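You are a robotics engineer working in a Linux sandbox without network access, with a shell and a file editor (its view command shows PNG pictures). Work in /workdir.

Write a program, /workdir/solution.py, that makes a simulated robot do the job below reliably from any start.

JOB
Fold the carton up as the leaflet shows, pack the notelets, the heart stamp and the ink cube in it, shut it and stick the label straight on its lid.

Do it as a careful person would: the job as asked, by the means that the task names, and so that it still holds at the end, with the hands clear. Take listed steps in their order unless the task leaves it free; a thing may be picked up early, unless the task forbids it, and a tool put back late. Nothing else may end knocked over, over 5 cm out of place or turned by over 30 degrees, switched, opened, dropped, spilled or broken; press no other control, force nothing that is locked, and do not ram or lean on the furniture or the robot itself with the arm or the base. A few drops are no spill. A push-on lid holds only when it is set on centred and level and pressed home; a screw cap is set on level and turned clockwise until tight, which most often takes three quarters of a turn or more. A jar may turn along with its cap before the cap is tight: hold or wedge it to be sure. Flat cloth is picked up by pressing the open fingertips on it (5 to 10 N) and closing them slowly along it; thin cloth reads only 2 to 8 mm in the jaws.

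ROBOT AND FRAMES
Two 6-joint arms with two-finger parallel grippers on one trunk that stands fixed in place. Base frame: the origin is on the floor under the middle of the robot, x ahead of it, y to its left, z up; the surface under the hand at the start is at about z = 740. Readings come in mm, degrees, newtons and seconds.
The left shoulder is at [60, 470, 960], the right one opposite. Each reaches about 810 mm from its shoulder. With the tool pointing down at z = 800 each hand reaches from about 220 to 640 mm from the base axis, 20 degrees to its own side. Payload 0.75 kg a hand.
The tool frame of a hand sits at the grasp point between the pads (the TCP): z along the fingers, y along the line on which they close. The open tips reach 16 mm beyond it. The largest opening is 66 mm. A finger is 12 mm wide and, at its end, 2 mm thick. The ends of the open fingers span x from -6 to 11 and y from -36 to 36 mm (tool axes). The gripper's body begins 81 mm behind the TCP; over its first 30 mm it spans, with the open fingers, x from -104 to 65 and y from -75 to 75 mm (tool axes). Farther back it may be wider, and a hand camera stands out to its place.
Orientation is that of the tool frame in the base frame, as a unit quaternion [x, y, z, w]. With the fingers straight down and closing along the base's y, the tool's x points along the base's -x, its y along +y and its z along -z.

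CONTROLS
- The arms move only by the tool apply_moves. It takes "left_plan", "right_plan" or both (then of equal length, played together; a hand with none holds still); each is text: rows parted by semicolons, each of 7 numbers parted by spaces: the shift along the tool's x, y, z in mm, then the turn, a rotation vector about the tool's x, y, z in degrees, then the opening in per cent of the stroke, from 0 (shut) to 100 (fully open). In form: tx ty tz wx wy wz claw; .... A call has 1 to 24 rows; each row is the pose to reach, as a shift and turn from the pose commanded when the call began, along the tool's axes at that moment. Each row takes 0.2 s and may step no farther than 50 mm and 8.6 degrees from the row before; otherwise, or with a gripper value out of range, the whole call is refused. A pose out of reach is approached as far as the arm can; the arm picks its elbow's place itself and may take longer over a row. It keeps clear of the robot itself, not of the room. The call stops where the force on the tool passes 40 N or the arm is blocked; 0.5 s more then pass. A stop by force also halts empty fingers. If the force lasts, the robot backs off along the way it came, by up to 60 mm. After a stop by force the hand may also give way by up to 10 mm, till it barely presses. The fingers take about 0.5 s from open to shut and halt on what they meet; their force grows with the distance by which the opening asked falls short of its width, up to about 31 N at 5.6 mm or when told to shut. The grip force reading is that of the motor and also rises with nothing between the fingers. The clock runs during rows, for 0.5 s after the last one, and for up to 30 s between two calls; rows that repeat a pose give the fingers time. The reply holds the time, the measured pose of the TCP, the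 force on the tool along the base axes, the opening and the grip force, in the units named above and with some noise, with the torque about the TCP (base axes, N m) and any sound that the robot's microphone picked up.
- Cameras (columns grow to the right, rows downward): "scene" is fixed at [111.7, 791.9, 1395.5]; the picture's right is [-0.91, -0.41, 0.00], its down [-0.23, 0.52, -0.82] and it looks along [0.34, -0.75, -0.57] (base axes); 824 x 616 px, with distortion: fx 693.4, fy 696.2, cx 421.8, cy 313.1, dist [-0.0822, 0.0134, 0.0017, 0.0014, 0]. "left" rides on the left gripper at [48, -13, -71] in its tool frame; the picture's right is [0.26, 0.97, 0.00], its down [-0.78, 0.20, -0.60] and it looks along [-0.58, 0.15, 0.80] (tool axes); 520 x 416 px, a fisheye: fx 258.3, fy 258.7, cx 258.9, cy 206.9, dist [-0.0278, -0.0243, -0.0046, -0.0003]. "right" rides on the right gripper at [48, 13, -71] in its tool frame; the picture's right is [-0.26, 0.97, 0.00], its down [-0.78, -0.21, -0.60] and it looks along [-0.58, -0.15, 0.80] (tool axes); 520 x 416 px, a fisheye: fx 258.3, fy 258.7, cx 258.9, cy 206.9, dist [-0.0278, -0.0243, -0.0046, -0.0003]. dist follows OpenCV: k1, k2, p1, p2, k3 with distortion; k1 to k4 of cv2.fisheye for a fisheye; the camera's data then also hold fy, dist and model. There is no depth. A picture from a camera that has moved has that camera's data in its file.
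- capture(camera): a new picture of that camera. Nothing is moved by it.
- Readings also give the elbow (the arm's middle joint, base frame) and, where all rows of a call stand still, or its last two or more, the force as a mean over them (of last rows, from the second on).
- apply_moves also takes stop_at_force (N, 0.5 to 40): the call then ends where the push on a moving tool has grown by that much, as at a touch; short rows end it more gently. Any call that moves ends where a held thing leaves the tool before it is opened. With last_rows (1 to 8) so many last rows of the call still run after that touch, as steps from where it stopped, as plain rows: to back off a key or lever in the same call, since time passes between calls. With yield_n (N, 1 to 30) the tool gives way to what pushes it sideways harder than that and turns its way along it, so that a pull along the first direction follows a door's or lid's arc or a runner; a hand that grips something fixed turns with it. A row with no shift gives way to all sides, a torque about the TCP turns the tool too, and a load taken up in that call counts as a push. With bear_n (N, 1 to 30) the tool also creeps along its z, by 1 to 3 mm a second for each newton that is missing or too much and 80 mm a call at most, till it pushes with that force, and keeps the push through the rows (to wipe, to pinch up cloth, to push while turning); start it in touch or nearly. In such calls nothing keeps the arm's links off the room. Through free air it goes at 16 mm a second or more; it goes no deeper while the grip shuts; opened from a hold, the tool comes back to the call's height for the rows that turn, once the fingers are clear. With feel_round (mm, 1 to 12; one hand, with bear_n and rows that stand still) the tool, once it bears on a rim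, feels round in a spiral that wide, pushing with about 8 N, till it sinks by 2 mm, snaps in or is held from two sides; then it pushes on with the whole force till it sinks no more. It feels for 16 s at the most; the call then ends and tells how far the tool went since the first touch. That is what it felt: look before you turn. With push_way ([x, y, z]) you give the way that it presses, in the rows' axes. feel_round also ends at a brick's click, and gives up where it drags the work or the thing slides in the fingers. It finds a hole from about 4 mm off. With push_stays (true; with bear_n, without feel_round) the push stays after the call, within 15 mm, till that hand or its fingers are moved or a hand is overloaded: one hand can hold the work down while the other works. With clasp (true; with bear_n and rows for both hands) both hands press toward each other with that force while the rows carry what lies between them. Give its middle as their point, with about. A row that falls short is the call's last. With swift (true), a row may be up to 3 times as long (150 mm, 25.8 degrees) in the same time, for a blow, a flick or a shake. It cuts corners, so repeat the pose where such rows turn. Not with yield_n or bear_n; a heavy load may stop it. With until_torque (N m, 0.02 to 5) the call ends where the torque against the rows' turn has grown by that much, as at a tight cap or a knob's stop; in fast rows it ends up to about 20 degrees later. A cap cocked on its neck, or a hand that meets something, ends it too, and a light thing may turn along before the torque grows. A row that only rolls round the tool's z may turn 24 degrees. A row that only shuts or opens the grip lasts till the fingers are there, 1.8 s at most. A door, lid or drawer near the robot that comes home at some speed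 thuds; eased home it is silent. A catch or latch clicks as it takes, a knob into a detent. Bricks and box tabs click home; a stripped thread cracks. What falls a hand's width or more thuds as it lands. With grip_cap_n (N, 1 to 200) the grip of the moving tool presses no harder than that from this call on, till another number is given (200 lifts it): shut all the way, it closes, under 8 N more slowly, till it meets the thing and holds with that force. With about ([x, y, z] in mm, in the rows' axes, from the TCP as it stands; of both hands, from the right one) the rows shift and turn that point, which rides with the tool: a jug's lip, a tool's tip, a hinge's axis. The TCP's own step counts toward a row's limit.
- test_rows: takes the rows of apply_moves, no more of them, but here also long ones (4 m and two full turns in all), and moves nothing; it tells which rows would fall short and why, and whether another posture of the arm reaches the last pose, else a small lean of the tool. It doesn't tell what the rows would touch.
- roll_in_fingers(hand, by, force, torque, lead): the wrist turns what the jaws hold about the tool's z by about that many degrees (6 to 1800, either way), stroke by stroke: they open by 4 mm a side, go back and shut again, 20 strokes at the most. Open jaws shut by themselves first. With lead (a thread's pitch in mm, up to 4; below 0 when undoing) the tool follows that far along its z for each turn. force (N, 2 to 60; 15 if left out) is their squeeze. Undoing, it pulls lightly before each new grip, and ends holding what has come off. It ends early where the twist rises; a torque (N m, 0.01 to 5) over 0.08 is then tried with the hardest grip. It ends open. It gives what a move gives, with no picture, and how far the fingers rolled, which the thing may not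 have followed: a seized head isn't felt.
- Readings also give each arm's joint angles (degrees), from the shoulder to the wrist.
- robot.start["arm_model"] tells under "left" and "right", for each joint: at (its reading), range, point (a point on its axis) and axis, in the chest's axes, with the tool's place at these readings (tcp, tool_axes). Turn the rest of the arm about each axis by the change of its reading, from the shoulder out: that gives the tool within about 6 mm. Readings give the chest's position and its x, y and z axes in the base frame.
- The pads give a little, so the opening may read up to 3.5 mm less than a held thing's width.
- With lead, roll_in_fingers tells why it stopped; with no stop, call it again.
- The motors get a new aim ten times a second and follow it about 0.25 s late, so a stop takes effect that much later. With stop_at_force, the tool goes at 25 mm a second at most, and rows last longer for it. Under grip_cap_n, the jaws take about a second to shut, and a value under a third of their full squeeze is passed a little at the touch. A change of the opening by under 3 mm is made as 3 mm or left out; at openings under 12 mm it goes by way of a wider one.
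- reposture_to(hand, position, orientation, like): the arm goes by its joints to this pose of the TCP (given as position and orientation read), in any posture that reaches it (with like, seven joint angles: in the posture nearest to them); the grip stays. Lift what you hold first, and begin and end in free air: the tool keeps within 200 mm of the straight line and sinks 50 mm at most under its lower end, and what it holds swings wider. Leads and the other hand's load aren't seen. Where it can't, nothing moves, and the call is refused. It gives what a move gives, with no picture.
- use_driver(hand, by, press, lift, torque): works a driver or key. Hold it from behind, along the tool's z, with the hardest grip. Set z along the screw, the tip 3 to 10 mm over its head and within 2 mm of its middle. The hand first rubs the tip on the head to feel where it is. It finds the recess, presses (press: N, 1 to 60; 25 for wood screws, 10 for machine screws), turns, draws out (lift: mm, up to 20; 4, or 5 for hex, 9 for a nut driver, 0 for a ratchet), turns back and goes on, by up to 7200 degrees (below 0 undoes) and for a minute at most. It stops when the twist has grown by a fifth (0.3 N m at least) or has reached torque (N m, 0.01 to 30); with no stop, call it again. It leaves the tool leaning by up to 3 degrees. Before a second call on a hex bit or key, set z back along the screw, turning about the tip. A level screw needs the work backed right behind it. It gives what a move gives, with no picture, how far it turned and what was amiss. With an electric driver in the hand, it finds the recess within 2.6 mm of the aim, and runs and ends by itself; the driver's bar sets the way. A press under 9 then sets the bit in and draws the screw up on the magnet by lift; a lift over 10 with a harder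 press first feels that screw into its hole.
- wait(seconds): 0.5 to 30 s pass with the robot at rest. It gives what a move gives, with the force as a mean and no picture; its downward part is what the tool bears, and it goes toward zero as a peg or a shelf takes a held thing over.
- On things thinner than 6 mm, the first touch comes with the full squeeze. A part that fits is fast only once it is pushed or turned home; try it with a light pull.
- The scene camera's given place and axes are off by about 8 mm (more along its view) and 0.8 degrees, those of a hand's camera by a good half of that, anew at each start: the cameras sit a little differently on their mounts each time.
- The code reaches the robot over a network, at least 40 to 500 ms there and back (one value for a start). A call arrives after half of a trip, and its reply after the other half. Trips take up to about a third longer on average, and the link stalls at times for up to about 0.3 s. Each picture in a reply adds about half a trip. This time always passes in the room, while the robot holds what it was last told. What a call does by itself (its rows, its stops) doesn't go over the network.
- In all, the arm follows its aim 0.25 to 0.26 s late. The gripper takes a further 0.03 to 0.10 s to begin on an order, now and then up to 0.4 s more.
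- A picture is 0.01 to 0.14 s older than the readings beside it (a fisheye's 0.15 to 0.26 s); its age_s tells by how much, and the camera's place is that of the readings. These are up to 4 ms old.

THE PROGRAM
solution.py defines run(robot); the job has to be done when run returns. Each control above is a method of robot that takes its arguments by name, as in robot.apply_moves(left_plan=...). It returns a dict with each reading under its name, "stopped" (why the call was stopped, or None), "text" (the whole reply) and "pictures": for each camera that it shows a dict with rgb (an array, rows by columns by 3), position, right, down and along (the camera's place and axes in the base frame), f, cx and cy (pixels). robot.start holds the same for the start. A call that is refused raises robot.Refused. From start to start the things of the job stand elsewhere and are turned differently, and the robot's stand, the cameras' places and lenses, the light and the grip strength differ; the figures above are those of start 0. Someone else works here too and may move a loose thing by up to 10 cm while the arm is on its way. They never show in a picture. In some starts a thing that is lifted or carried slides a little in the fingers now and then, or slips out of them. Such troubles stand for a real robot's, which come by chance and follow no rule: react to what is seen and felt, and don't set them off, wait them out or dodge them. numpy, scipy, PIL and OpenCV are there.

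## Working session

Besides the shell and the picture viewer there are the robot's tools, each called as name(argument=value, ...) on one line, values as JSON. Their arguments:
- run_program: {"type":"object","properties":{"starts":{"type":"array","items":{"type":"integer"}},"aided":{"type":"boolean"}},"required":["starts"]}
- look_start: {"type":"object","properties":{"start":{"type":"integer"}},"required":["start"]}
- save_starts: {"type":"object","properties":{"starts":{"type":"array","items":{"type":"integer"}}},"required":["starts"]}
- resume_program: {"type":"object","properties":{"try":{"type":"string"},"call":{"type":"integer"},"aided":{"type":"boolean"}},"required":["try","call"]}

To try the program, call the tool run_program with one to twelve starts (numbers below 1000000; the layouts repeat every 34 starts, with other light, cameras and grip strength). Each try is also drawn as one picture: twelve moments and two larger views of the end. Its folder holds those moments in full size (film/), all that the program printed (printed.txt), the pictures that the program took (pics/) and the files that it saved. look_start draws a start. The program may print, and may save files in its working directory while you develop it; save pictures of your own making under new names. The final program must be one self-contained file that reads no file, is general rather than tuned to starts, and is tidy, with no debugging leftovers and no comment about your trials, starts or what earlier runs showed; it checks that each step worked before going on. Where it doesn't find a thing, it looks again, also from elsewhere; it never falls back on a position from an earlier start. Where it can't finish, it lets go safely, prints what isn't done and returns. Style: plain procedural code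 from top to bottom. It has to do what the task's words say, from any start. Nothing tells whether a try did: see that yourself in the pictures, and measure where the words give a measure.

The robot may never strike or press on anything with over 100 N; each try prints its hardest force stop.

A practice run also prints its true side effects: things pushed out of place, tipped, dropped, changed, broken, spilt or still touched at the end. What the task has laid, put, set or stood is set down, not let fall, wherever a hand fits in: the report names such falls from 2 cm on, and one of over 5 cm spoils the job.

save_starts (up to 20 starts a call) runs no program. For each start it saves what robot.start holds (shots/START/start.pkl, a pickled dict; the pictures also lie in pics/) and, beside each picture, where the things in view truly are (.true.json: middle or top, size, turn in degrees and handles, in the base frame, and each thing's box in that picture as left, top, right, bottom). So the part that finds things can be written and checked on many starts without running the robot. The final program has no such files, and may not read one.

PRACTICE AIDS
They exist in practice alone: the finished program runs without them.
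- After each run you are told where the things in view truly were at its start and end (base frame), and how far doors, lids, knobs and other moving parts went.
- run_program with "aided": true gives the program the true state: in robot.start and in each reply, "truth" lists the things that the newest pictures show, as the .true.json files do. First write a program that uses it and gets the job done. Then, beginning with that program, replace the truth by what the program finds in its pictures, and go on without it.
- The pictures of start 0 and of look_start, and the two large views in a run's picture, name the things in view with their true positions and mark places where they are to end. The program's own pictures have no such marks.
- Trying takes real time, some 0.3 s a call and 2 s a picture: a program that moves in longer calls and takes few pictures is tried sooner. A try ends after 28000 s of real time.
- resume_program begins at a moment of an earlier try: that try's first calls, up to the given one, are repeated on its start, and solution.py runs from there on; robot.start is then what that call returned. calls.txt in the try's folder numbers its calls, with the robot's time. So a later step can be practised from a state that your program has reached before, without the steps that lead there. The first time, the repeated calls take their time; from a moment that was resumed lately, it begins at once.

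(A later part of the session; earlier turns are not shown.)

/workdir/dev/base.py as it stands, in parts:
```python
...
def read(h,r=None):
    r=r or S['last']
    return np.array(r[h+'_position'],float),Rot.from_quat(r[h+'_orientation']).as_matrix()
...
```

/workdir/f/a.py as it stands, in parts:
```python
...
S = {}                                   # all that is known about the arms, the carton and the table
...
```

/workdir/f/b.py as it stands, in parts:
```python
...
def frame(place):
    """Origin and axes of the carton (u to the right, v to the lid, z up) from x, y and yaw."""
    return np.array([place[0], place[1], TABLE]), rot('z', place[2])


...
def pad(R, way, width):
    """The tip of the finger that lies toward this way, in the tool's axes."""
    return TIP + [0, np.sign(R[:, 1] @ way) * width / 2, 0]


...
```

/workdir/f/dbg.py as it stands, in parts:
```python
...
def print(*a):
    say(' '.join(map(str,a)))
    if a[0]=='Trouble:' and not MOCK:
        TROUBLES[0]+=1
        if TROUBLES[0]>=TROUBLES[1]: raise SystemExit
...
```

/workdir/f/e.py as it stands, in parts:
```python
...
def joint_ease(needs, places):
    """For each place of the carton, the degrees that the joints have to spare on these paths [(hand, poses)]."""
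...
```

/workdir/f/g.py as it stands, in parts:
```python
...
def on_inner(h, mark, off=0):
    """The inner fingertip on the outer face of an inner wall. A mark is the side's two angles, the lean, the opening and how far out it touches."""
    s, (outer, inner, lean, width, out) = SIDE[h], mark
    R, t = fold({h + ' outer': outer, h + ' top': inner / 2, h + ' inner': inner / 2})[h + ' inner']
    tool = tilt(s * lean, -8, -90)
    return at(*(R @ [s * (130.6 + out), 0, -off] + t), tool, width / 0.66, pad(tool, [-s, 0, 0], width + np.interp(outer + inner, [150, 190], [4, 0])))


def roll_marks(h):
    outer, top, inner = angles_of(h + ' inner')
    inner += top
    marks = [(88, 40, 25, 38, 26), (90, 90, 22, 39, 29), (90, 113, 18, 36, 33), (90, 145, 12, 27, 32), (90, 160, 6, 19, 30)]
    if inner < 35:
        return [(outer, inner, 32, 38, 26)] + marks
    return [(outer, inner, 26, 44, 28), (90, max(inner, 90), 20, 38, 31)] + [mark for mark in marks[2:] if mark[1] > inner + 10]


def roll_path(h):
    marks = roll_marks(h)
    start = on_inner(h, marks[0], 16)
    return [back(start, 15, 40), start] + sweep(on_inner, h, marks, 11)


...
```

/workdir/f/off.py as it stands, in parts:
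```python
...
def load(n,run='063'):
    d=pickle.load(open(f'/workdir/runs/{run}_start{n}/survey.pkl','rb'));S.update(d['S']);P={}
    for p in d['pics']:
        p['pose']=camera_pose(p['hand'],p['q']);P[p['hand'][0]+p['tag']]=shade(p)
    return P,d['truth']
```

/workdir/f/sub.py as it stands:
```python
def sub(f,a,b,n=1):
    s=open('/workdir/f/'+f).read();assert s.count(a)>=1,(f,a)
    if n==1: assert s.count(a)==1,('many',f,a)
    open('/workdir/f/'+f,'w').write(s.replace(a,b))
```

View /tmp/m241.png

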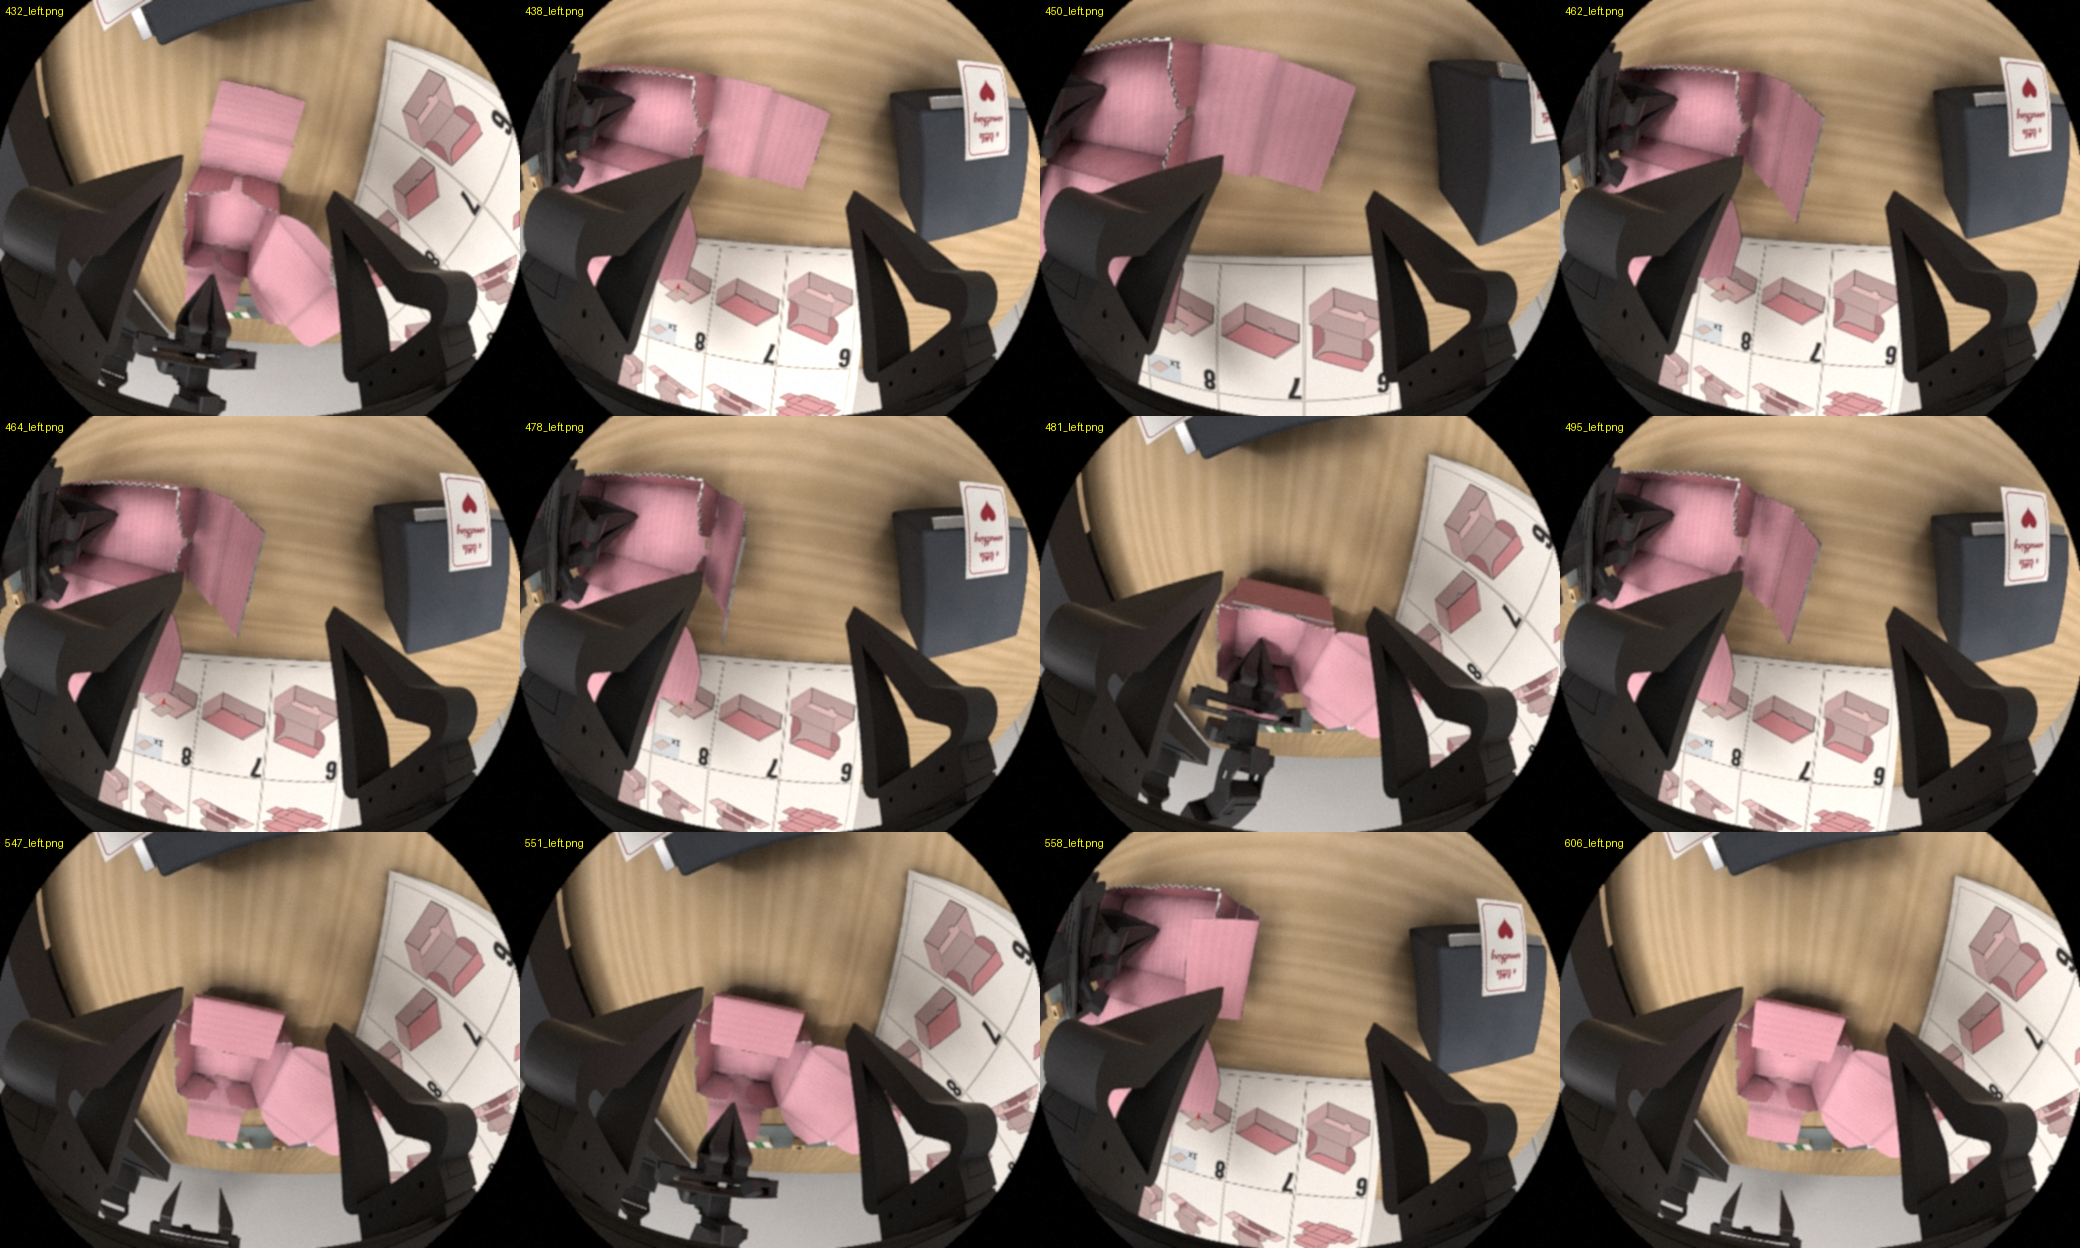

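View /tmp/m243.png

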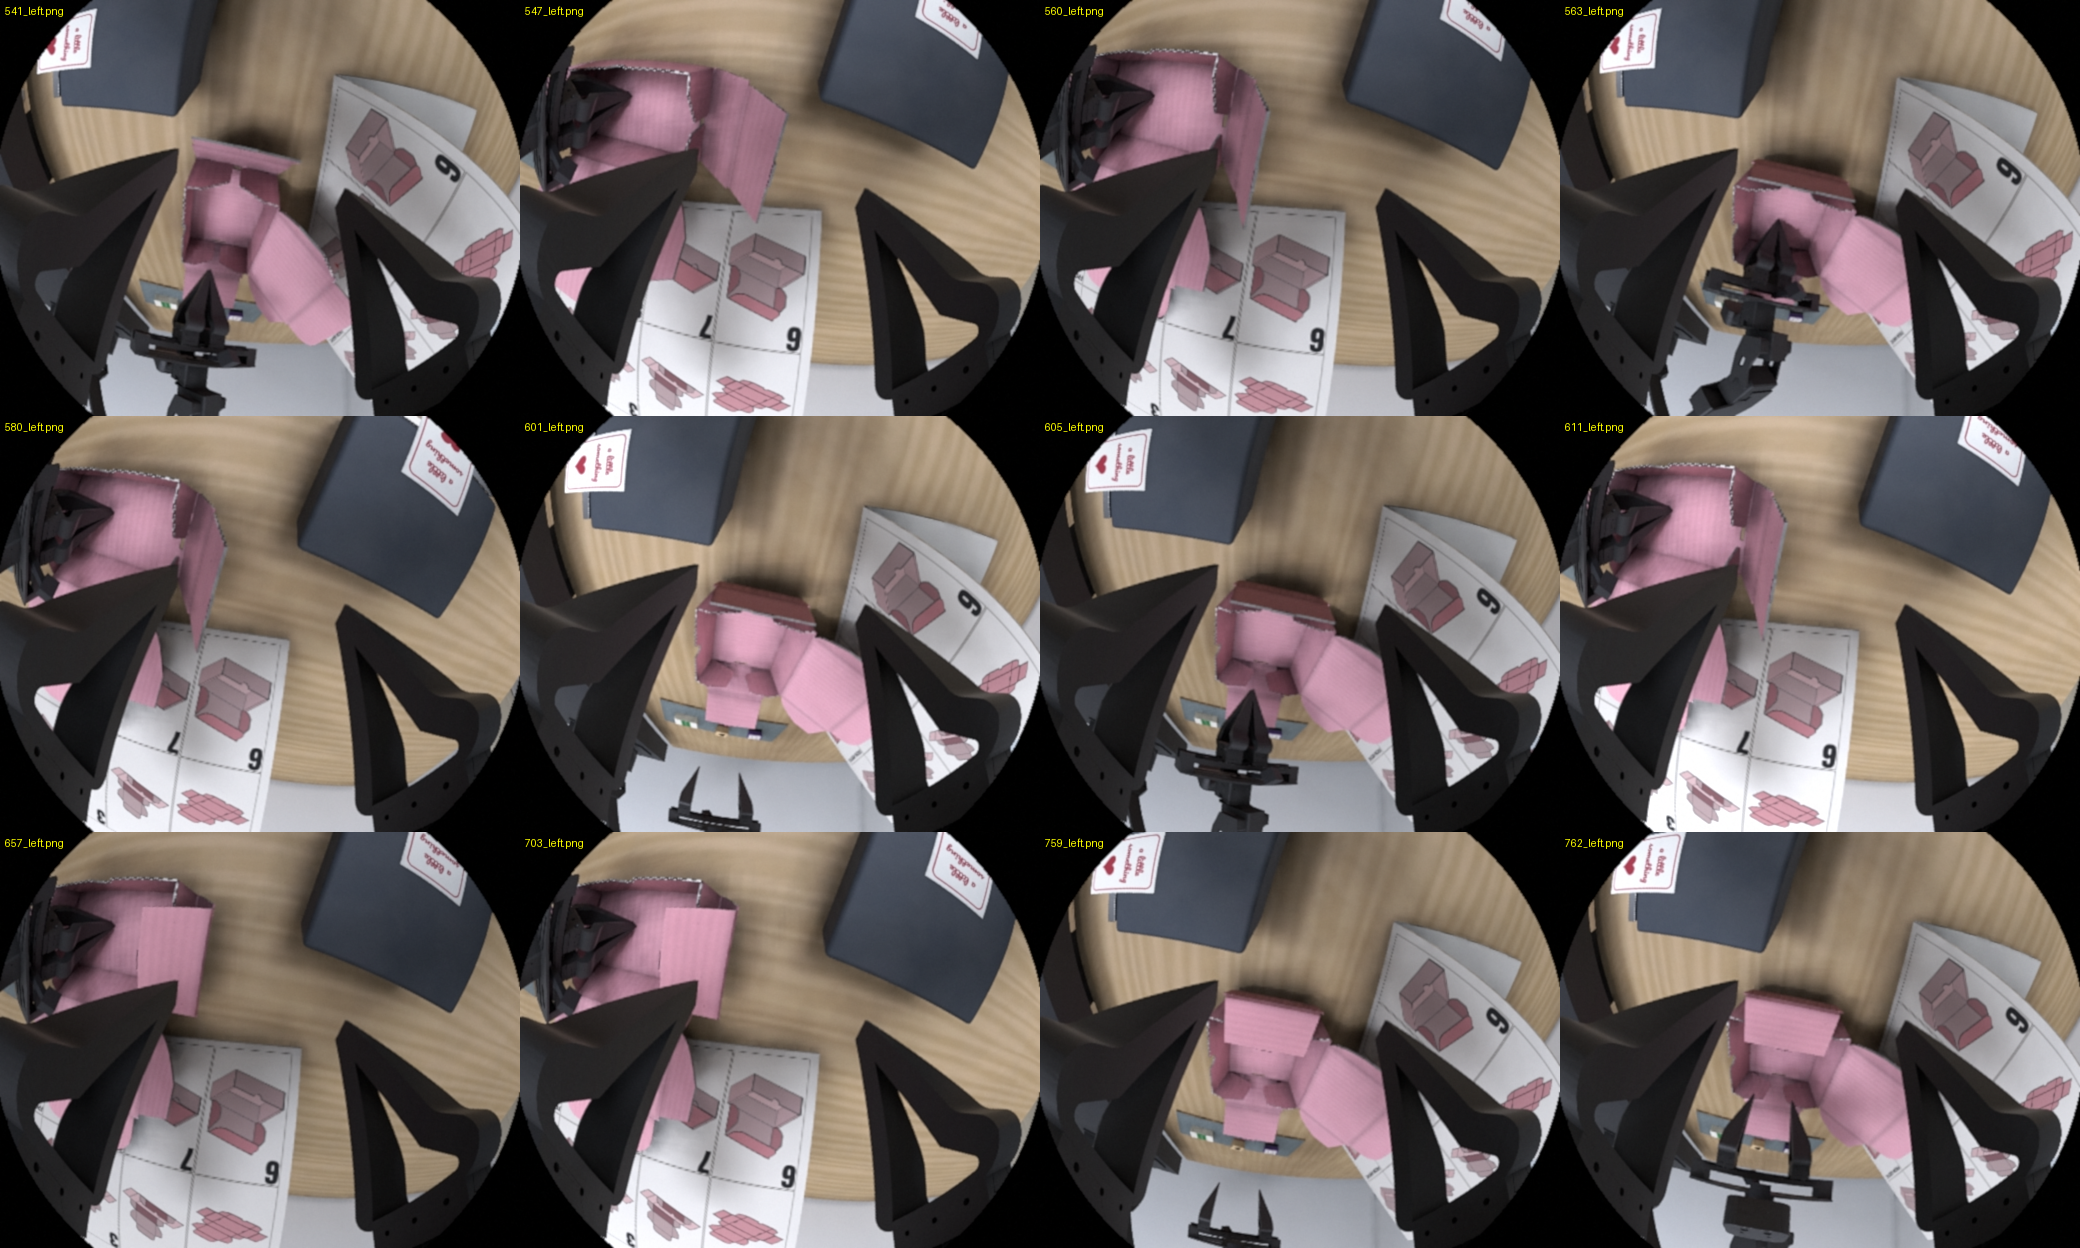

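```bash
cd /workdir/f; mkdir -p old/v085; cp a.py b.py c.py d.py e.py g.py old/v085/; cat > /tmp/ed.py <<'E'
from sub import sub
sub('g.py', '''def roll_marks(h):
''', '''def roll_marks(h):
    """The fingertip keeps to one spot far out on the inner wall, so that it does not drag the outer wall in over the ears."""
''')
sub('g.py', '[(88, 40, 25, 38, 26), (90, 90, 22, 39, 29), (90, 113, 18, 36, 33),', '[(86, 42, 25, 41, 31), (89, 90, 22, 40, 31), (90, 113, 18, 35, 32),')
sub('g.py', '[(outer, inner, 32, 38, 26)]', '[(outer, inner, 32, 40, 29)]')
E
PYTHONPATH=/workdir/f python3 /tmp/ed.py; cat a.py b.py c.py d.py e.py g.py > ../solution.py; cat > /tmp/t.py <<'E'
import pickle
exec(open('/workdir/solution.py').read())
np.set_printoptions(precision=1,suppress=True)
S.update(pickle.load(open('/workdir/runs/084_start234/mark_11.pkl','rb')))
o,M=frame(S['place'])
old=[(45,4,32,38,26),(88, 40, 25, 38, 26), (90, 90, 22, 39, 29), (90, 113, 18, 36, 33), (90, 145, 12, 27, 32), (90, 160, 6, 19, 30)]
for marks in (old,roll_marks('left')):
    for m in marks:
        p,R,g=on_inner('left',m);Rl=M.T@R
        print(np.array(m),*[(M.T@(p+R@pad(Rl,[w,0,0],g*.66)-o))[[0,2]] for w in (1,-1)])
    print()
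print(len(roll_path('left')), joint_ease([('left',roll_path('left'))],S['place'][None]))
E
python3 /tmp/t.py; cd ../runs; for r in 083_start23[0-9] 084* 085*; do echo $r $(stat -c %y $r/solution.py $r/pics/000_left.png $r/calls.txt $r/film.png 2>/dev/null | cut -c12-19) $(wc -l < $r/calls.txt); done
```

```text
[45  4 32 38 26] [-133.7   57.8] [-165.9   37.6]
[88 40 25 38 26] [-62.3  75.5] [-96.8  59.4]
[90 90 22 39 29] [-43.7  54.8] [-79.9  40.2]
[ 90 113  18  36  33] [-40.9  41.3] [-75.2  30.1]
[ 90 145  12  27  32] [-52.1  26.4] [-78.5  20.8]
[ 90 160   6  19  30] [-59.9  23.7] [-78.8  21.7]

[45.   7.3 32.  40.  29. ] [-134.4   61.2] [-168.3   40. ]
[86 42 25 41 31] [-61.1  79.4] [-98.2  62. ]
[89 90 22 40 31] [-42.7  55.4] [-79.8  40.4]
[ 90 113  18  35  32] [-41.9  41.6] [-75.2  30.8]
[ 90 145  12  27  32] [-52.1  26.4] [-78.5  20.8]
[ 90 160   6  19  30] [-59.9  23.7] [-78.8  21.7]

21 [8.2]
083_start230 03:38:56 00:00:00 00:00:00 00:00:00 742
083_start231 03:39:30 00:00:00 00:00:00 00:00:00 812
083_start232 03:38:55 00:00:00 00:00:00 00:00:00 708
083_start233 03:38:22 00:00:00 00:00:00 00:00:00 727
083_start234 03:39:28 00:00:00 00:00:00 00:00:00 969
083_start235 03:38:23 00:00:00 00:00:00 00:00:00 815
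083_start236 03:38:23 00:00:00 00:00:00 00:00:00 759
083_start237 03:39:24 00:00:00 00:00:00 00:00:00 728
083_start238 03:39:29 00:00:00 00:00:00 00:00:00 767
083_start239 03:38:23 00:00:00 00:00:00 00:00:00 734
084_start233 04:34:18 00:00:00 00:00:00 00:00:00 657
084_start234 04:34:19 00:00:00 00:00:00 00:00:00 508
084_start238 04:34:19 00:00:00 00:00:00 00:00:00 469
085_start240 05:19:56 00:00:00 00:00:00 00:00:00 784
085_start241 05:20:26 00:00:00 00:00:00 00:00:00 753
085_start242 05:19:55 00:00:00 00:00:00 00:00:00 789
085_start243 05:19:55 00:00:00 00:00:00 00:00:00 1069
085_start244 05:19:19 00:00:00 00:00:00 00:00:00 728
085_start245 05:19:20 00:00:00 00:00:00 00:00:00 748
085_start246 05:20:27 00:00:00 00:00:00 00:00:00 805
085_start247 05:19:20 00:00:00 00:00:00 00:00:00 748
085_start248 05:19:20 00:00:00 00:00:00 00:00:00 743
085_start249 05:19:55 00:00:00 00:00:00 00:00:00 751
```

```bash
cd /workdir/f; cat > /tmp/ed.py <<'E'
from sub import sub
sub('g.py', '(90, 113, 18, 35, 32), (90, 145, 12, 27, 32)', '(90, 113, 18, 38, 32), (90, 145, 12, 28, 32)')
E
PYTHONPATH=/workdir/f python3 /tmp/ed.py; cat a.py b.py c.py d.py e.py g.py > ../solution.py; python3 /tmp/t.py | tail -9; diff old/solution_085.py ../solution.py
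```

```text
[45.   7.3 32.  40.  29. ] [-134.4   61.2] [-168.3   40. ]
[86 42 25 41 31] [-61.1  79.4] [-98.2  62. ]
[89 90 22 40 31] [-42.7  55.4] [-79.8  40.4]
[ 90 113  18  38  32] [-41.9  41.6] [-78.   29.9]
[ 90 145  12  28  32] [-52.1  26.4] [-79.4  20.6]
[ 90 160   6  19  30] [-59.9  23.7] [-78.8  21.7]

21 [8.2]
1635a1636
>     """The fingertip keeps to one spot far out on the inner wall, so that it does not drag the outer wall in over the ears."""
1638c1639
<     marks = [(88, 40, 25, 38, 26), (90, 90, 22, 39, 29), (90, 113, 18, 36, 33), (90, 145, 12, 27, 32), (90, 160, 6, 19, 30)]
---
>     marks = [(86, 42, 25, 41, 31), (89, 90, 22, 40, 31), (90, 113, 18, 38, 32), (90, 145, 12, 28, 32), (90, 160, 6, 19, 30)]
1640c1641
<         return [(outer, inner, 32, 38, 26)] + marks
---
>         return [(outer, inner, 32, 40, 29)] + marks
```

run_program(starts=[241,243,250,251,252,253,254,255,256,257,258,259], aided=false)

```text
start 241: the program ran to its end; ended at 1487 s after 802 calls; force stops 0; side effects: none; picture: runs/086_start241/film.png
truly, at the start (base frame, mm): carton middle [303.0, -58.0, 741.0], turned -113.0 degrees; notelets middle [409.0, -346.0, 755.0], turned -75.0 degrees; carton inside top [307.0, -59.0, 742.0], turned -113.0 degrees; heart stamp middle [499.0, -338.0, 757.0], turned -86.0 degrees; ink cube middle [575.0, -308.0, 755.0], turned -73.0 degrees; label middle [349.0, 261.0, 815.0], turned -70.0 degrees; carton left wall top middle [353.0, 60.0, 741.0], turned to -0.0 degrees (shut 90.0, open 0.0); carton left outer wall middle [343.0, 35.0, 741.0], turned to -0.0 degrees (shut 90.0, open 0.0); carton left inner wall middle [364.0, 85.0, 741.0], turned to -0.0 degrees (shut 90.0, open 0.0); carton right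 lid wing middle [400.0, -192.0, 741.0], turned to 0.0 degrees (shut 90.0, open 0.0); carton left back ear middle [403.0, 1.0, 741.0], turned to 0.0 degrees (shut 90.0, open 0.0); carton right back ear middle [330.0, -170.0, 741.0], turned to 0.0 degrees (shut 90.0, open 0.0); carton left front ear middle [276.0, 55.0, 741.0], turned to -0.0 degrees (shut 90.0, open 0.0); carton right inner wall middle [242.0, -200.0, 741.0], turned to -0.0 degrees (shut 90.0, open 0.0); carton right wall top middle [253.0, -176.0, 741.0], turned to -0.0 degrees (shut 90.0, open 0.0); gift box parts board middle [493.0, -329.0, 743.0], turned -79.0 degrees
truly, at the end (base frame, mm): carton inside top [395.0, 22.0, 742.0], turned -99.0 degrees; label middle [390.0, 2.0, 790.0], turned -99.0 degrees; label feeder middle [394.0, 277.0, 777.0], turned -70.0 degrees; carton left wall top middle [403.0, 95.0, 791.0], turned to 93.2 degrees (shut 90.0, open 0.0); gift box parts board middle [492.0, -330.0, 743.0], turned -79.0 degrees; carton left outer wall middle [403.0, 97.0, 766.0], turned to 89.5 degrees (shut 90.0, open 0.0); carton left lid wing middle [402.0, 89.0, 771.0], turned to 88.8 degrees (shut 90.0, open 0.0); carton left inner wall middle [402.0, 92.0, 766.0], turned to 85.9 degrees (shut 90.0, open 0.0); carton right wall top middle [379.0, -50.0, 791.0], turned to 89.7 degrees (shut 90.0, open 0.0); carton lid middle [391.0, 22.0, 789.0], turned to 91.4 degrees (shut 90.0, open 0.0); carton right outer wall middle [379.0, -53.0, 766.0], turned to 89.4 degrees (shut 90.0, open 0.0); carton right lid wing middle [380.0, -45.0, 771.0], turned to 88.8 degrees (shut 90.0, open 0.0); carton right inner wall middle [380.0, -48.0, 767.0], turned to 89.4 degrees (shut 90.0, open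 0.0); carton front wall middle [345.0, 30.0, 766.0], turned to 89.3 degrees (shut 90.0, open 0.0); carton tuck flap middle [347.0, 30.0, 765.0], turned to 88.0 degrees (shut 90.0, open 0.0); carton back wall middle [436.0, 15.0, 766.0], turned to 91.2 degrees (shut 90.0, open 0.0)
truly, parts that move: carton left wall top turns from 90 (shut) to 0 (open) degrees: -0 at the start, -3.5 to 102.8 on the way, 93.2 at the end; carton left outer wall turns from 90 (shut) to 0 (open) degrees: -0 at the start, -13.1 to 90.4 on the way, 89.5 at the end; carton left inner wall turns from 90 (shut) to 0 (open) degrees: -0 at the start, -0 to 106.9 on the way, 85.9 at the end; carton right lid wing turns from 90 (shut) to 0 (open) degrees: 0 at the start, 0 to 146.4 on the way, 88.8 at the end; carton left back ear turns from 90 (shut) to 0 (open) degrees: 0 at the start, -75 to 148.5 on the way, 89.4 at the end; carton right back ear turns from 90 (shut) to 0 (open) degrees: 0 at the start, -75 to 148.8 on the way, 89.4 at the end; carton left front ear turns from 90 (shut) to 0 (open) degrees: -0 at the start, -31.9 to 137.6 on the way, 89.4 at the end; carton right inner wall turns from 90 (shut) to 0 (open) degrees: -0 at the start, -0 to 107.9 on the way, 89.4 at the end

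start 243: the program ran to its end; ended at 1839 s after 865 calls; force stops 0; side effects: none; picture: runs/086_start243/film.png
truly, at the start (base frame, mm): carton middle [313.0, -90.0, 741.0], turned -58.0 degrees; notelets middle [290.0, -366.0, 755.0], turned -97.0 degrees; carton inside top [317.0, -88.0, 742.0], turned -58.0 degrees; heart stamp middle [376.0, -393.0, 757.0], turned -108.0 degrees; ink cube middle [458.0, -393.0, 755.0], turned -95.0 degrees; label middle [315.0, 208.0, 815.0], turned -99.0 degrees; carton left outer wall middle [260.0, -4.0, 741.0], turned to -0.0 degrees (shut 90.0, open 0.0); carton left wall top middle [246.0, 19.0, 741.0], turned to -0.0 degrees (shut 90.0, open 0.0); carton left front ear middle [206.0, -47.0, 741.0], turned to -0.0 degrees (shut 90.0, open 0.0); carton left back ear middle [323.0, 25.0, 741.0], turned to 0.0 degrees (shut 90.0, open 0.0); carton front wall middle [253.0, -127.0, 741.0], turned to 0.0 degrees (shut 90.0, open 0.0); carton back wall middle [374.0, -53.0, 741.0], turned to -0.0 degrees (shut 90.0, open 0.0); carton left inner wall middle [232.0, 42.0, 741.0], turned to -0.0 degrees (shut 90.0, open 0.0); carton left lid wing middle [389.0, 58.0, 741.0], turned to 0.0 degrees (shut 90.0, open 0.0); carton right outer wall middle [367.0, -176.0, 741.0], turned to -0.0 degrees (shut 90.0, open 0.0); carton lid middle [433.0, -16.0, 741.0], turned to -0.0 degrees (shut 90.0, open 0.0)
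truly, at the end (base frame, mm): carton inside top [406.0, 6.0, 742.0], turned -68.0 degrees; label middle [412.0, -12.0, 790.0], turned -68.0 degrees; label feeder middle [362.0, 200.0, 777.0], turned -99.0 degrees; gift box parts board middle [373.0, -382.0, 743.0], turned -101.0 degrees; carton left wall top middle [374.0, 73.0, 791.0], turned to 89.9 degrees (shut 90.0, open 0.0); carton right wall top middle [429.0, -64.0, 791.0], turned to 86.7 degrees (shut 90.0, open 0.0); carton left outer wall middle [374.0, 75.0, 766.0], turned to 89.4 degrees (shut 90.0, open 0.0); carton left lid wing middle [377.0, 68.0, 771.0], turned to 88.8 degrees (shut 90.0, open 0.0); carton left inner wall middle [376.0, 71.0, 767.0], turned to 89.3 degrees (shut 90.0, open 0.0); carton right outer wall middle [430.0, -66.0, 766.0], turned to 89.5 degrees (shut 90.0, open 0.0); carton right lid wing middle [427.0, -58.0, 771.0], turned to 88.8 degrees (shut 90.0, open 0.0); carton right inner wall middle [428.0, -61.0, 767.0], turned to 92.4 degrees (shut 90.0, open 0.0); carton lid middle [402.0, 5.0, 789.0], turned to 91.4 degrees (shut 90.0, open 0.0); carton front wall middle [359.0, -12.0, 766.0], turned to 89.3 degrees (shut 90.0, open 0.0); carton tuck flap middle [361.0, -12.0, 765.0], turned to 88.0 degrees (shut 90.0, open 0.0)
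truly, parts that move: carton left outer wall turns from 90 (shut) to 0 (open) degrees: -0 at the start, -12.5 to 90.5 on the way, 89.4 at the end; carton left wall top turns from 90 (shut) to 0 (open) degrees: -0 at the start, -3.4 to 103.4 on the way, 89.9 at the end; carton left front ear turns from 90 (shut) to 0 (open) degrees: -0 at the start, -48.8 to 145.9 on the way, 89.4 at the end; carton left back ear turns from 90 (shut) to 0 (open) degrees: 0 at the start, -73.5 to 148.8 on the way, 89.4 at the end; carton front wall turns from 90 (shut) to 0 (open) degrees: 0 at the start, -1.1 to 159.4 on the way, 89.3 at the end; carton back wall turns from 90 (shut) to 0 (open) degrees: -0 at the start, -0 to 97.4 on the way, 91.2 at the end; carton left inner wall turns from 90 (shut) to 0 (open) degrees: -0 at the start, -0 to 107.1 on the way, 89.3 at the end; carton left lid wing turns from 90 (shut) to 0 (open) degrees: 0 at the start, 0 to 146.5 on the way, 88.8 at the end

start 250: the program ran to its end; ended at 1550 s after 784 calls; force stops 0; side effects: none; picture: runs/086_start250/film.png
truly, at the start (base frame, mm): carton middle [387.0, -72.0, 741.0], turned -87.0 degrees; notelets middle [373.0, -398.0, 755.0], turned -153.0 degrees; carton inside top [391.0, -72.0, 742.0], turned -87.0 degrees; heart stamp middle [399.0, -484.0, 757.0], turned -164.0 degrees; ink cube middle [444.0, -552.0, 755.0], turned -151.0 degrees; label middle [337.0, 250.0, 815.0], turned -62.0 degrees; carton left front ear middle [314.0, 17.0, 741.0], turned to -0.0 degrees (shut 90.0, open 0.0); carton front wall middle [317.0, -76.0, 741.0], turned to 0.0 degrees (shut 90.0, open 0.0); carton left outer wall middle [382.0, 29.0, 741.0], turned to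 -0.0 degrees (shut 90.0, open 0.0); carton left wall top middle [381.0, 56.0, 741.0], turned to -0.0 degrees (shut 90.0, open 0.0); carton left inner wall middle [380.0, 82.0, 741.0], turned to -0.0 degrees (shut 90.0, open 0.0); carton right front ear middle [322.0, -168.0, 741.0], turned to -0.0 degrees (shut 90.0, open 0.0); carton left back ear middle [452.0, 24.0, 741.0], turned to 0.0 degrees (shut 90.0, open 0.0); carton back wall middle [458.0, -69.0, 741.0], turned to -0.0 degrees (shut 90.0, open 0.0); carton right outer wall middle [392.0, -173.0, 741.0], turned to -0.0 degrees (shut 90.0, open 0.0); carton right wall top middle [393.0, -201.0, 741.0], turned to -0.0 degrees (shut 90.0, open 0.0)
truly, at the end (base frame, mm): carton inside top [388.0, 16.0, 742.0], turned -108.0 degrees; label middle [378.0, -1.0, 790.0], turned -108.0 degrees; label feeder middle [380.0, 272.0, 777.0], turned -62.0 degrees; carton left wall top middle [407.0, 88.0, 791.0], turned to 91.7 degrees (shut 90.0, open 0.0); gift box parts board middle [406.0, -476.0, 743.0], turned -157.0 degrees; carton right wall top middle [362.0, -53.0, 791.0], turned to 88.3 degrees (shut 90.0, open 0.0); carton left outer wall middle [408.0, 90.0, 766.0], turned to 89.5 degrees (shut 90.0, open 0.0); carton left lid wing middle [405.0, 82.0, 771.0], turned to 88.8 degrees (shut 90.0, open 0.0); carton left inner wall middle [406.0, 85.0, 767.0], turned to 87.5 degrees (shut 90.0, open 0.0); carton right outer wall middle [362.0, -55.0, 766.0], turned to 89.4 degrees (shut 90.0, open 0.0); carton right lid wing middle [364.0, -47.0, 771.0], turned to 88.8 degrees (shut 90.0, open 0.0); carton right inner wall middle [363.0, -50.0, 767.0], turned to 90.9 degrees (shut 90.0, open 0.0); carton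 lid middle [385.0, 17.0, 789.0], turned to 91.4 degrees (shut 90.0, open 0.0); carton front wall middle [340.0, 31.0, 766.0], turned to 89.3 degrees (shut 90.0, open 0.0); carton back wall middle [428.0, 4.0, 766.0], turned to 91.2 degrees (shut 90.0, open 0.0)
truly, parts that move: carton left front ear turns from 90 (shut) to 0 (open) degrees: -0 at the start, -37.4 to 139.8 on the way, 89.4 at the end; carton front wall turns from 90 (shut) to 0 (open) degrees: 0 at the start, -2.1 to 156.1 on the way, 89.3 at the end; carton left outer wall turns from 90 (shut) to 0 (open) degrees: -0 at the start, -11.9 to 90 on the way, 89.5 at the end; carton left wall top turns from 90 (shut) to 0 (open) degrees: -0 at the start, -3 to 97.6 on the way, 91.7 at the end; carton left inner wall turns from 90 (shut) to 0 (open) degrees: -0 at the start, -0 to 100 on the way, 87.5 at the end; carton right front ear turns from 90 (shut) to 0 (open) degrees: -0 at the start, -38.1 to 142 on the way, 89.4 at the end; carton left back ear turns from 90 (shut) to 0 (open) degrees: 0 at the start, -67.6 to 149.7 on the way, 89.4 at the end; carton back wall turns from 90 (shut) to 0 (open) degrees: -0 at the start, -0 to 95 on the way, 91.2 at the end
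Trouble: the heart stamp has been moved

start 251: the program ran to its end; ended at 1694 s after 770 calls; force stops 0; side effects: none; picture: runs/086_start251/film.png
truly, at the start (base frame, mm): carton middle [366.0, -27.0, 741.0], turned -68.0 degrees; notelets middle [302.0, -222.0, 757.0], turned -169.0 degrees; carton inside top [369.0, -26.0, 742.0], turned -68.0 degrees; heart stamp middle [303.0, -312.0, 758.0], turned -180.0 degrees; ink cube middle [328.0, -389.0, 756.0], turned -167.0 degrees; label middle [346.0, 416.0, 815.0], turned -120.0 degrees; carton left outer wall middle [328.0, 66.0, 741.0], turned to -0.0 degrees (shut 90.0, open 0.0); carton left back ear middle [396.0, 84.0, 741.0], turned to 0.0 degrees (shut 90.0, open 0.0); carton left wall top middle [318.0, 92.0, 741.0], turned to -0.0 degrees (shut 90.0, open 0.0); carton back wall middle [432.0, -1.0, 741.0], turned to 0.0 degrees (shut 90.0, open 0.0); carton left front ear middle [267.0, 33.0, 741.0], turned to -0.0 degrees (shut 90.0, open 0.0); carton left inner wall middle [308.0, 116.0, 741.0], turned to -0.0 degrees (shut 90.0, open 0.0); gift box parts board middle [312.0, -306.0, 744.0], turned -173.0 degrees; carton front wall middle [300.0, -54.0, 741.0], turned to -0.0 degrees (shut 90.0, open 0.0); carton left lid wing middle [466.0, 105.0, 741.0], turned to 0.0 degrees (shut 90.0, open 0.0); carton lid middle [497.0, 25.0, 741.0], turned to -0.0 degrees (shut 90.0, open 0.0)
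truly, at the end (base frame, mm): carton inside top [336.0, 109.0, 742.0], turned -70.0 degrees; label middle [342.0, 89.0, 790.0], turned -70.0 degrees; label feeder middle [387.0, 392.0, 777.0], turned -120.0 degrees; carton left wall top middle [307.0, 177.0, 791.0], turned to 88.9 degrees (shut 90.0, open 0.0); gift box parts board middle [310.0, -305.0, 743.0], turned -172.0 degrees; carton left lid wing middle [309.0, 172.0, 771.0], turned to 88.8 degrees (shut 90.0, open 0.0); carton left outer wall middle [306.0, 180.0, 766.0], turned to 89.4 degrees (shut 90.0, open 0.0); carton lid middle [332.0, 108.0, 789.0], turned to 91.4 degrees (shut 90.0, open 0.0); carton back wall middle [375.0, 123.0, 766.0], turned to 91.2 degrees (shut 90.0, open 0.0); carton tuck flap middle [290.0, 93.0, 765.0], turned to 88.1 degrees (shut 90.0, open 0.0); carton front wall middle [288.0, 92.0, 766.0], turned to 89.3 degrees (shut 90.0, open 0.0); carton right wall top middle [357.0, 39.0, 791.0], turned to 87.8 degrees (shut 90.0, open 0.0); carton right lid wing middle [355.0, 44.0, 771.0], turned to 88.8 degrees (shut 90.0, open 0.0); carton right inner wall middle [356.0, 41.0, 767.0], turned to 91.3 degrees (shut 90.0, open 0.0); carton right outer wall middle [358.0, 37.0, 766.0], turned to 89.5 degrees (shut 90.0, open 0.0)
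truly, parts that move: carton left outer wall turns from 90 (shut) to 0 (open) degrees: -0 at the start, -10.3 to 90.5 on the way, 89.4 at the end; carton left back ear turns from 90 (shut) to 0 (open) degrees: 0 at the start, -74.8 to 149.1 on the way, 89.4 at the end; carton left wall top turns from 90 (shut) to 0 (open) degrees: -0 at the start, -3.2 to 103.2 on the way, 88.9 at the end; carton back wall turns from 90 (shut) to 0 (open) degrees: 0 at the start, 0 to 97.7 on the way, 91.2 at the end; carton left front ear turns from 90 (shut) to 0 (open) degrees: -0 at the start, -39.3 to 143.3 on the way, 89.4 at the end; carton left inner wall turns from 90 (shut) to 0 (open) degrees: -0 at the start, -0 to 106.9 on the way, 90.3 at the end; carton front wall turns from 90 (shut) to 0 (open) degrees: -0 at the start, -1.4 to 156.2 on the way, 89.3 at the end; carton left lid wing turns from 90 (shut) to 0 (open) degrees: 0 at the start, -27.6 to 145.7 on the way, 88.8 at the end

start 252: the program ran to its end; ended at 1494 s after 752 calls; force stops 0; side effects: none; picture: runs/086_start252/film.png
truly, at the start (base frame, mm): carton middle [353.0, -37.0, 741.0], turned -92.0 degrees; notelets middle [484.0, -408.0, 755.0], turned 128.0 degrees; carton inside top [357.0, -37.0, 742.0], turned -92.0 degrees; heart stamp middle [404.0, -450.0, 757.0], turned 117.0 degrees; ink cube middle [346.0, -507.0, 755.0], turned 130.0 degrees; label middle [391.0, 210.0, 815.0], turned -79.0 degrees; carton front wall middle [283.0, -34.0, 741.0], turned to 0.0 degrees (shut 90.0, open 0.0); carton left front ear middle [288.0, 59.0, 741.0], turned to -0.0 degrees (shut 90.0, open 0.0); carton left outer wall middle [357.0, 64.0, 741.0], turned to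 -0.0 degrees (shut 90.0, open 0.0); carton right front ear middle [280.0, -127.0, 741.0], turned to -0.0 degrees (shut 90.0, open 0.0); carton left wall top middle [359.0, 91.0, 741.0], turned to -0.0 degrees (shut 90.0, open 0.0); carton right outer wall middle [349.0, -138.0, 741.0], turned to -0.0 degrees (shut 90.0, open 0.0); carton back wall middle [424.0, -40.0, 741.0], turned to -0.0 degrees (shut 90.0, open 0.0); carton left inner wall middle [360.0, 118.0, 741.0], turned to -0.0 degrees (shut 90.0, open 0.0); carton left back ear middle [426.0, 53.0, 741.0], turned to 0.0 degrees (shut 90.0, open 0.0); carton right wall top middle [348.0, -165.0, 741.0], turned to -0.0 degrees (shut 90.0, open 0.0)
truly, at the end (base frame, mm): carton inside top [390.0, 8.0, 742.0], turned -108.0 degrees; label middle [382.0, -8.0, 790.0], turned -107.0 degrees; label feeder middle [438.0, 220.0, 777.0], turned -79.0 degrees; gift box parts board middle [414.0, -455.0, 743.0], turned 124.0 degrees; carton left wall top middle [408.0, 80.0, 791.0], turned to 88.8 degrees (shut 90.0, open 0.0); carton right wall top middle [364.0, -61.0, 791.0], turned to 88.2 degrees (shut 90.0, open 0.0); carton left outer wall middle [409.0, 82.0, 766.0], turned to 89.4 degrees (shut 90.0, open 0.0); carton left lid wing middle [406.0, 74.0, 771.0], turned to 88.8 degrees (shut 90.0, open 0.0); carton right outer wall middle [363.0, -63.0, 766.0], turned to 89.4 degrees (shut 90.0, open 0.0); carton left inner wall middle [407.0, 77.0, 767.0], turned to 90.3 degrees (shut 90.0, open 0.0); carton right lid wing middle [365.0, -55.0, 771.0], turned to 88.8 degrees (shut 90.0, open 0.0); carton right inner wall middle [365.0, -58.0, 767.0], turned to 91.0 degrees (shut 90.0, open 0.0); carton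 lid middle [386.0, 9.0, 789.0], turned to 91.5 degrees (shut 90.0, open 0.0); carton front wall middle [342.0, 23.0, 766.0], turned to 89.3 degrees (shut 90.0, open 0.0); carton back wall middle [429.0, -5.0, 766.0], turned to 91.2 degrees (shut 90.0, open 0.0)
truly, parts that move: carton front wall turns from 90 (shut) to 0 (open) degrees: 0 at the start, -1.5 to 157.5 on the way, 89.3 at the end; carton left front ear turns from 90 (shut) to 0 (open) degrees: -0 at the start, -42.2 to 142.1 on the way, 89.4 at the end; carton left outer wall turns from 90 (shut) to 0 (open) degrees: -0 at the start, -12.1 to 90.5 on the way, 89.4 at the end; carton right front ear turns from 90 (shut) to 0 (open) degrees: -0 at the start, -42.8 to 142.2 on the way, 89.4 at the end; carton left wall top turns from 90 (shut) to 0 (open) degrees: -0 at the start, -2.9 to 102.5 on the way, 88.8 at the end; carton right outer wall turns from 90 (shut) to 0 (open) degrees: -0 at the start, -8.6 to 89.7 on the way, 89.4 at the end; carton back wall turns from 90 (shut) to 0 (open) degrees: -0 at the start, -0 to 98.6 on the way, 91.2 at the end; carton left inner wall turns from 90 (shut) to 0 (open) degrees: -0 at the start, -0 to 108.8 on the way, 90.3 at the end
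Trouble: the ink cube has been moved

start 253: the program ran to its end; ended at 1664 s after 841 calls; force stops 0; side effects: none; picture: runs/086_start253/film.png
truly, at the start (base frame, mm): carton middle [310.0, 68.0, 741.0], turned -104.0 degrees; notelets middle [317.0, -225.0, 755.0], turned -92.0 degrees; carton inside top [314.0, 67.0, 742.0], turned -104.0 degrees; heart stamp middle [405.0, -245.0, 757.0], turned -103.0 degrees; ink cube middle [486.0, -238.0, 755.0], turned -90.0 degrees; label middle [378.0, 290.0, 815.0], turned -54.0 degrees; carton left outer wall middle [335.0, 166.0, 741.0], turned to -0.0 degrees (shut 90.0, open 0.0); carton left wall top middle [342.0, 192.0, 741.0], turned to -0.0 degrees (shut 90.0, open 0.0); carton left front ear middle [266.0, 175.0, 741.0], turned to -0.0 degrees (shut 90.0, open 0.0); carton left back ear middle [400.0, 141.0, 741.0], turned to 0.0 degrees (shut 90.0, open 0.0); carton left inner wall middle [349.0, 218.0, 741.0], turned to -0.0 degrees (shut 90.0, open 0.0); carton front wall middle [242.0, 85.0, 741.0], turned to 0.0 degrees (shut 90.0, open 0.0); gift box parts board middle [401.0, -234.0, 743.0], turned -96.0 degrees; carton back wall middle [379.0, 50.0, 741.0], turned to -0.0 degrees (shut 90.0, open 0.0); label feeder middle [417.0, 319.0, 777.0], turned -54.0 degrees; carton left lid wing middle [469.0, 115.0, 741.0], turned to 0.0 degrees (shut 90.0, open 0.0)
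truly, at the end (base frame, mm): carton inside top [373.0, 43.0, 742.0], turned -66.0 degrees; label middle [375.0, 23.0, 790.0], turned -66.0 degrees; label feeder middle [417.0, 319.0, 777.0], turned -54.0 degrees; gift box parts board middle [401.0, -234.0, 743.0], turned -96.0 degrees; carton left wall top middle [339.0, 108.0, 791.0], turned to 89.3 degrees (shut 90.0, open 0.0); carton left outer wall middle [338.0, 110.0, 766.0], turned to 89.4 degrees (shut 90.0, open 0.0); carton left lid wing middle [342.0, 103.0, 771.0], turned to 88.8 degrees (shut 90.0, open 0.0); carton left inner wall middle [340.0, 106.0, 767.0], turned to 89.9 degrees (shut 90.0, open 0.0); carton lid middle [370.0, 41.0, 789.0], turned to 91.4 degrees (shut 90.0, open 0.0); carton back wall middle [411.0, 60.0, 766.0], turned to 91.2 degrees (shut 90.0, open 0.0); carton right wall top middle [400.0, -26.0, 791.0], turned to 87.3 degrees (shut 90.0, open 0.0); carton tuck flap middle [329.0, 23.0, 765.0], turned to 88.1 degrees (shut 90.0, open 0.0); carton front wall middle [327.0, 22.0, 766.0], turned to 89.3 degrees (shut 90.0, open 0.0); carton right outer wall middle [401.0, -28.0, 766.0], turned to 89.5 degrees (shut 90.0, open 0.0); carton right lid wing middle [397.0, -21.0, 771.0], turned to 88.8 degrees (shut 90.0, open 0.0); carton right inner wall middle [399.0, -24.0, 767.0], turned to 91.8 degrees (shut 90.0, open 0.0)
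truly, parts that move: carton left outer wall turns from 90 (shut) to 0 (open) degrees: -0 at the start, -11.2 to 90.4 on the way, 89.4 at the end; carton left wall top turns from 90 (shut) to 0 (open) degrees: -0 at the start, -3.9 to 102.6 on the way, 89.3 at the end; carton left front ear turns from 90 (shut) to 0 (open) degrees: -0 at the start, -50.7 to 140.8 on the way, 89.4 at the end; carton left back ear turns from 90 (shut) to 0 (open) degrees: 0 at the start, -75.6 to 147.2 on the way, 89.4 at the end; carton left inner wall turns from 90 (shut) to 0 (open) degrees: -0 at the start, -0 to 106.6 on the way, 89.9 at the end; carton front wall turns from 90 (shut) to 0 (open) degrees: 0 at the start, -0.8 to 159.8 on the way, 89.3 at the end; carton back wall turns from 90 (shut) to 0 (open) degrees: -0 at the start, -0 to 99.5 on the way, 91.2 at the end; carton left lid wing turns from 90 (shut) to 0 (open) degrees: 0 at the start, -9.5 to 145.6 on the way, 88.8 at the end

start 254: the program ran to its end; ended at 1321 s after 729 calls; force stops 0; side effects: none; picture: runs/086_start254/film.png
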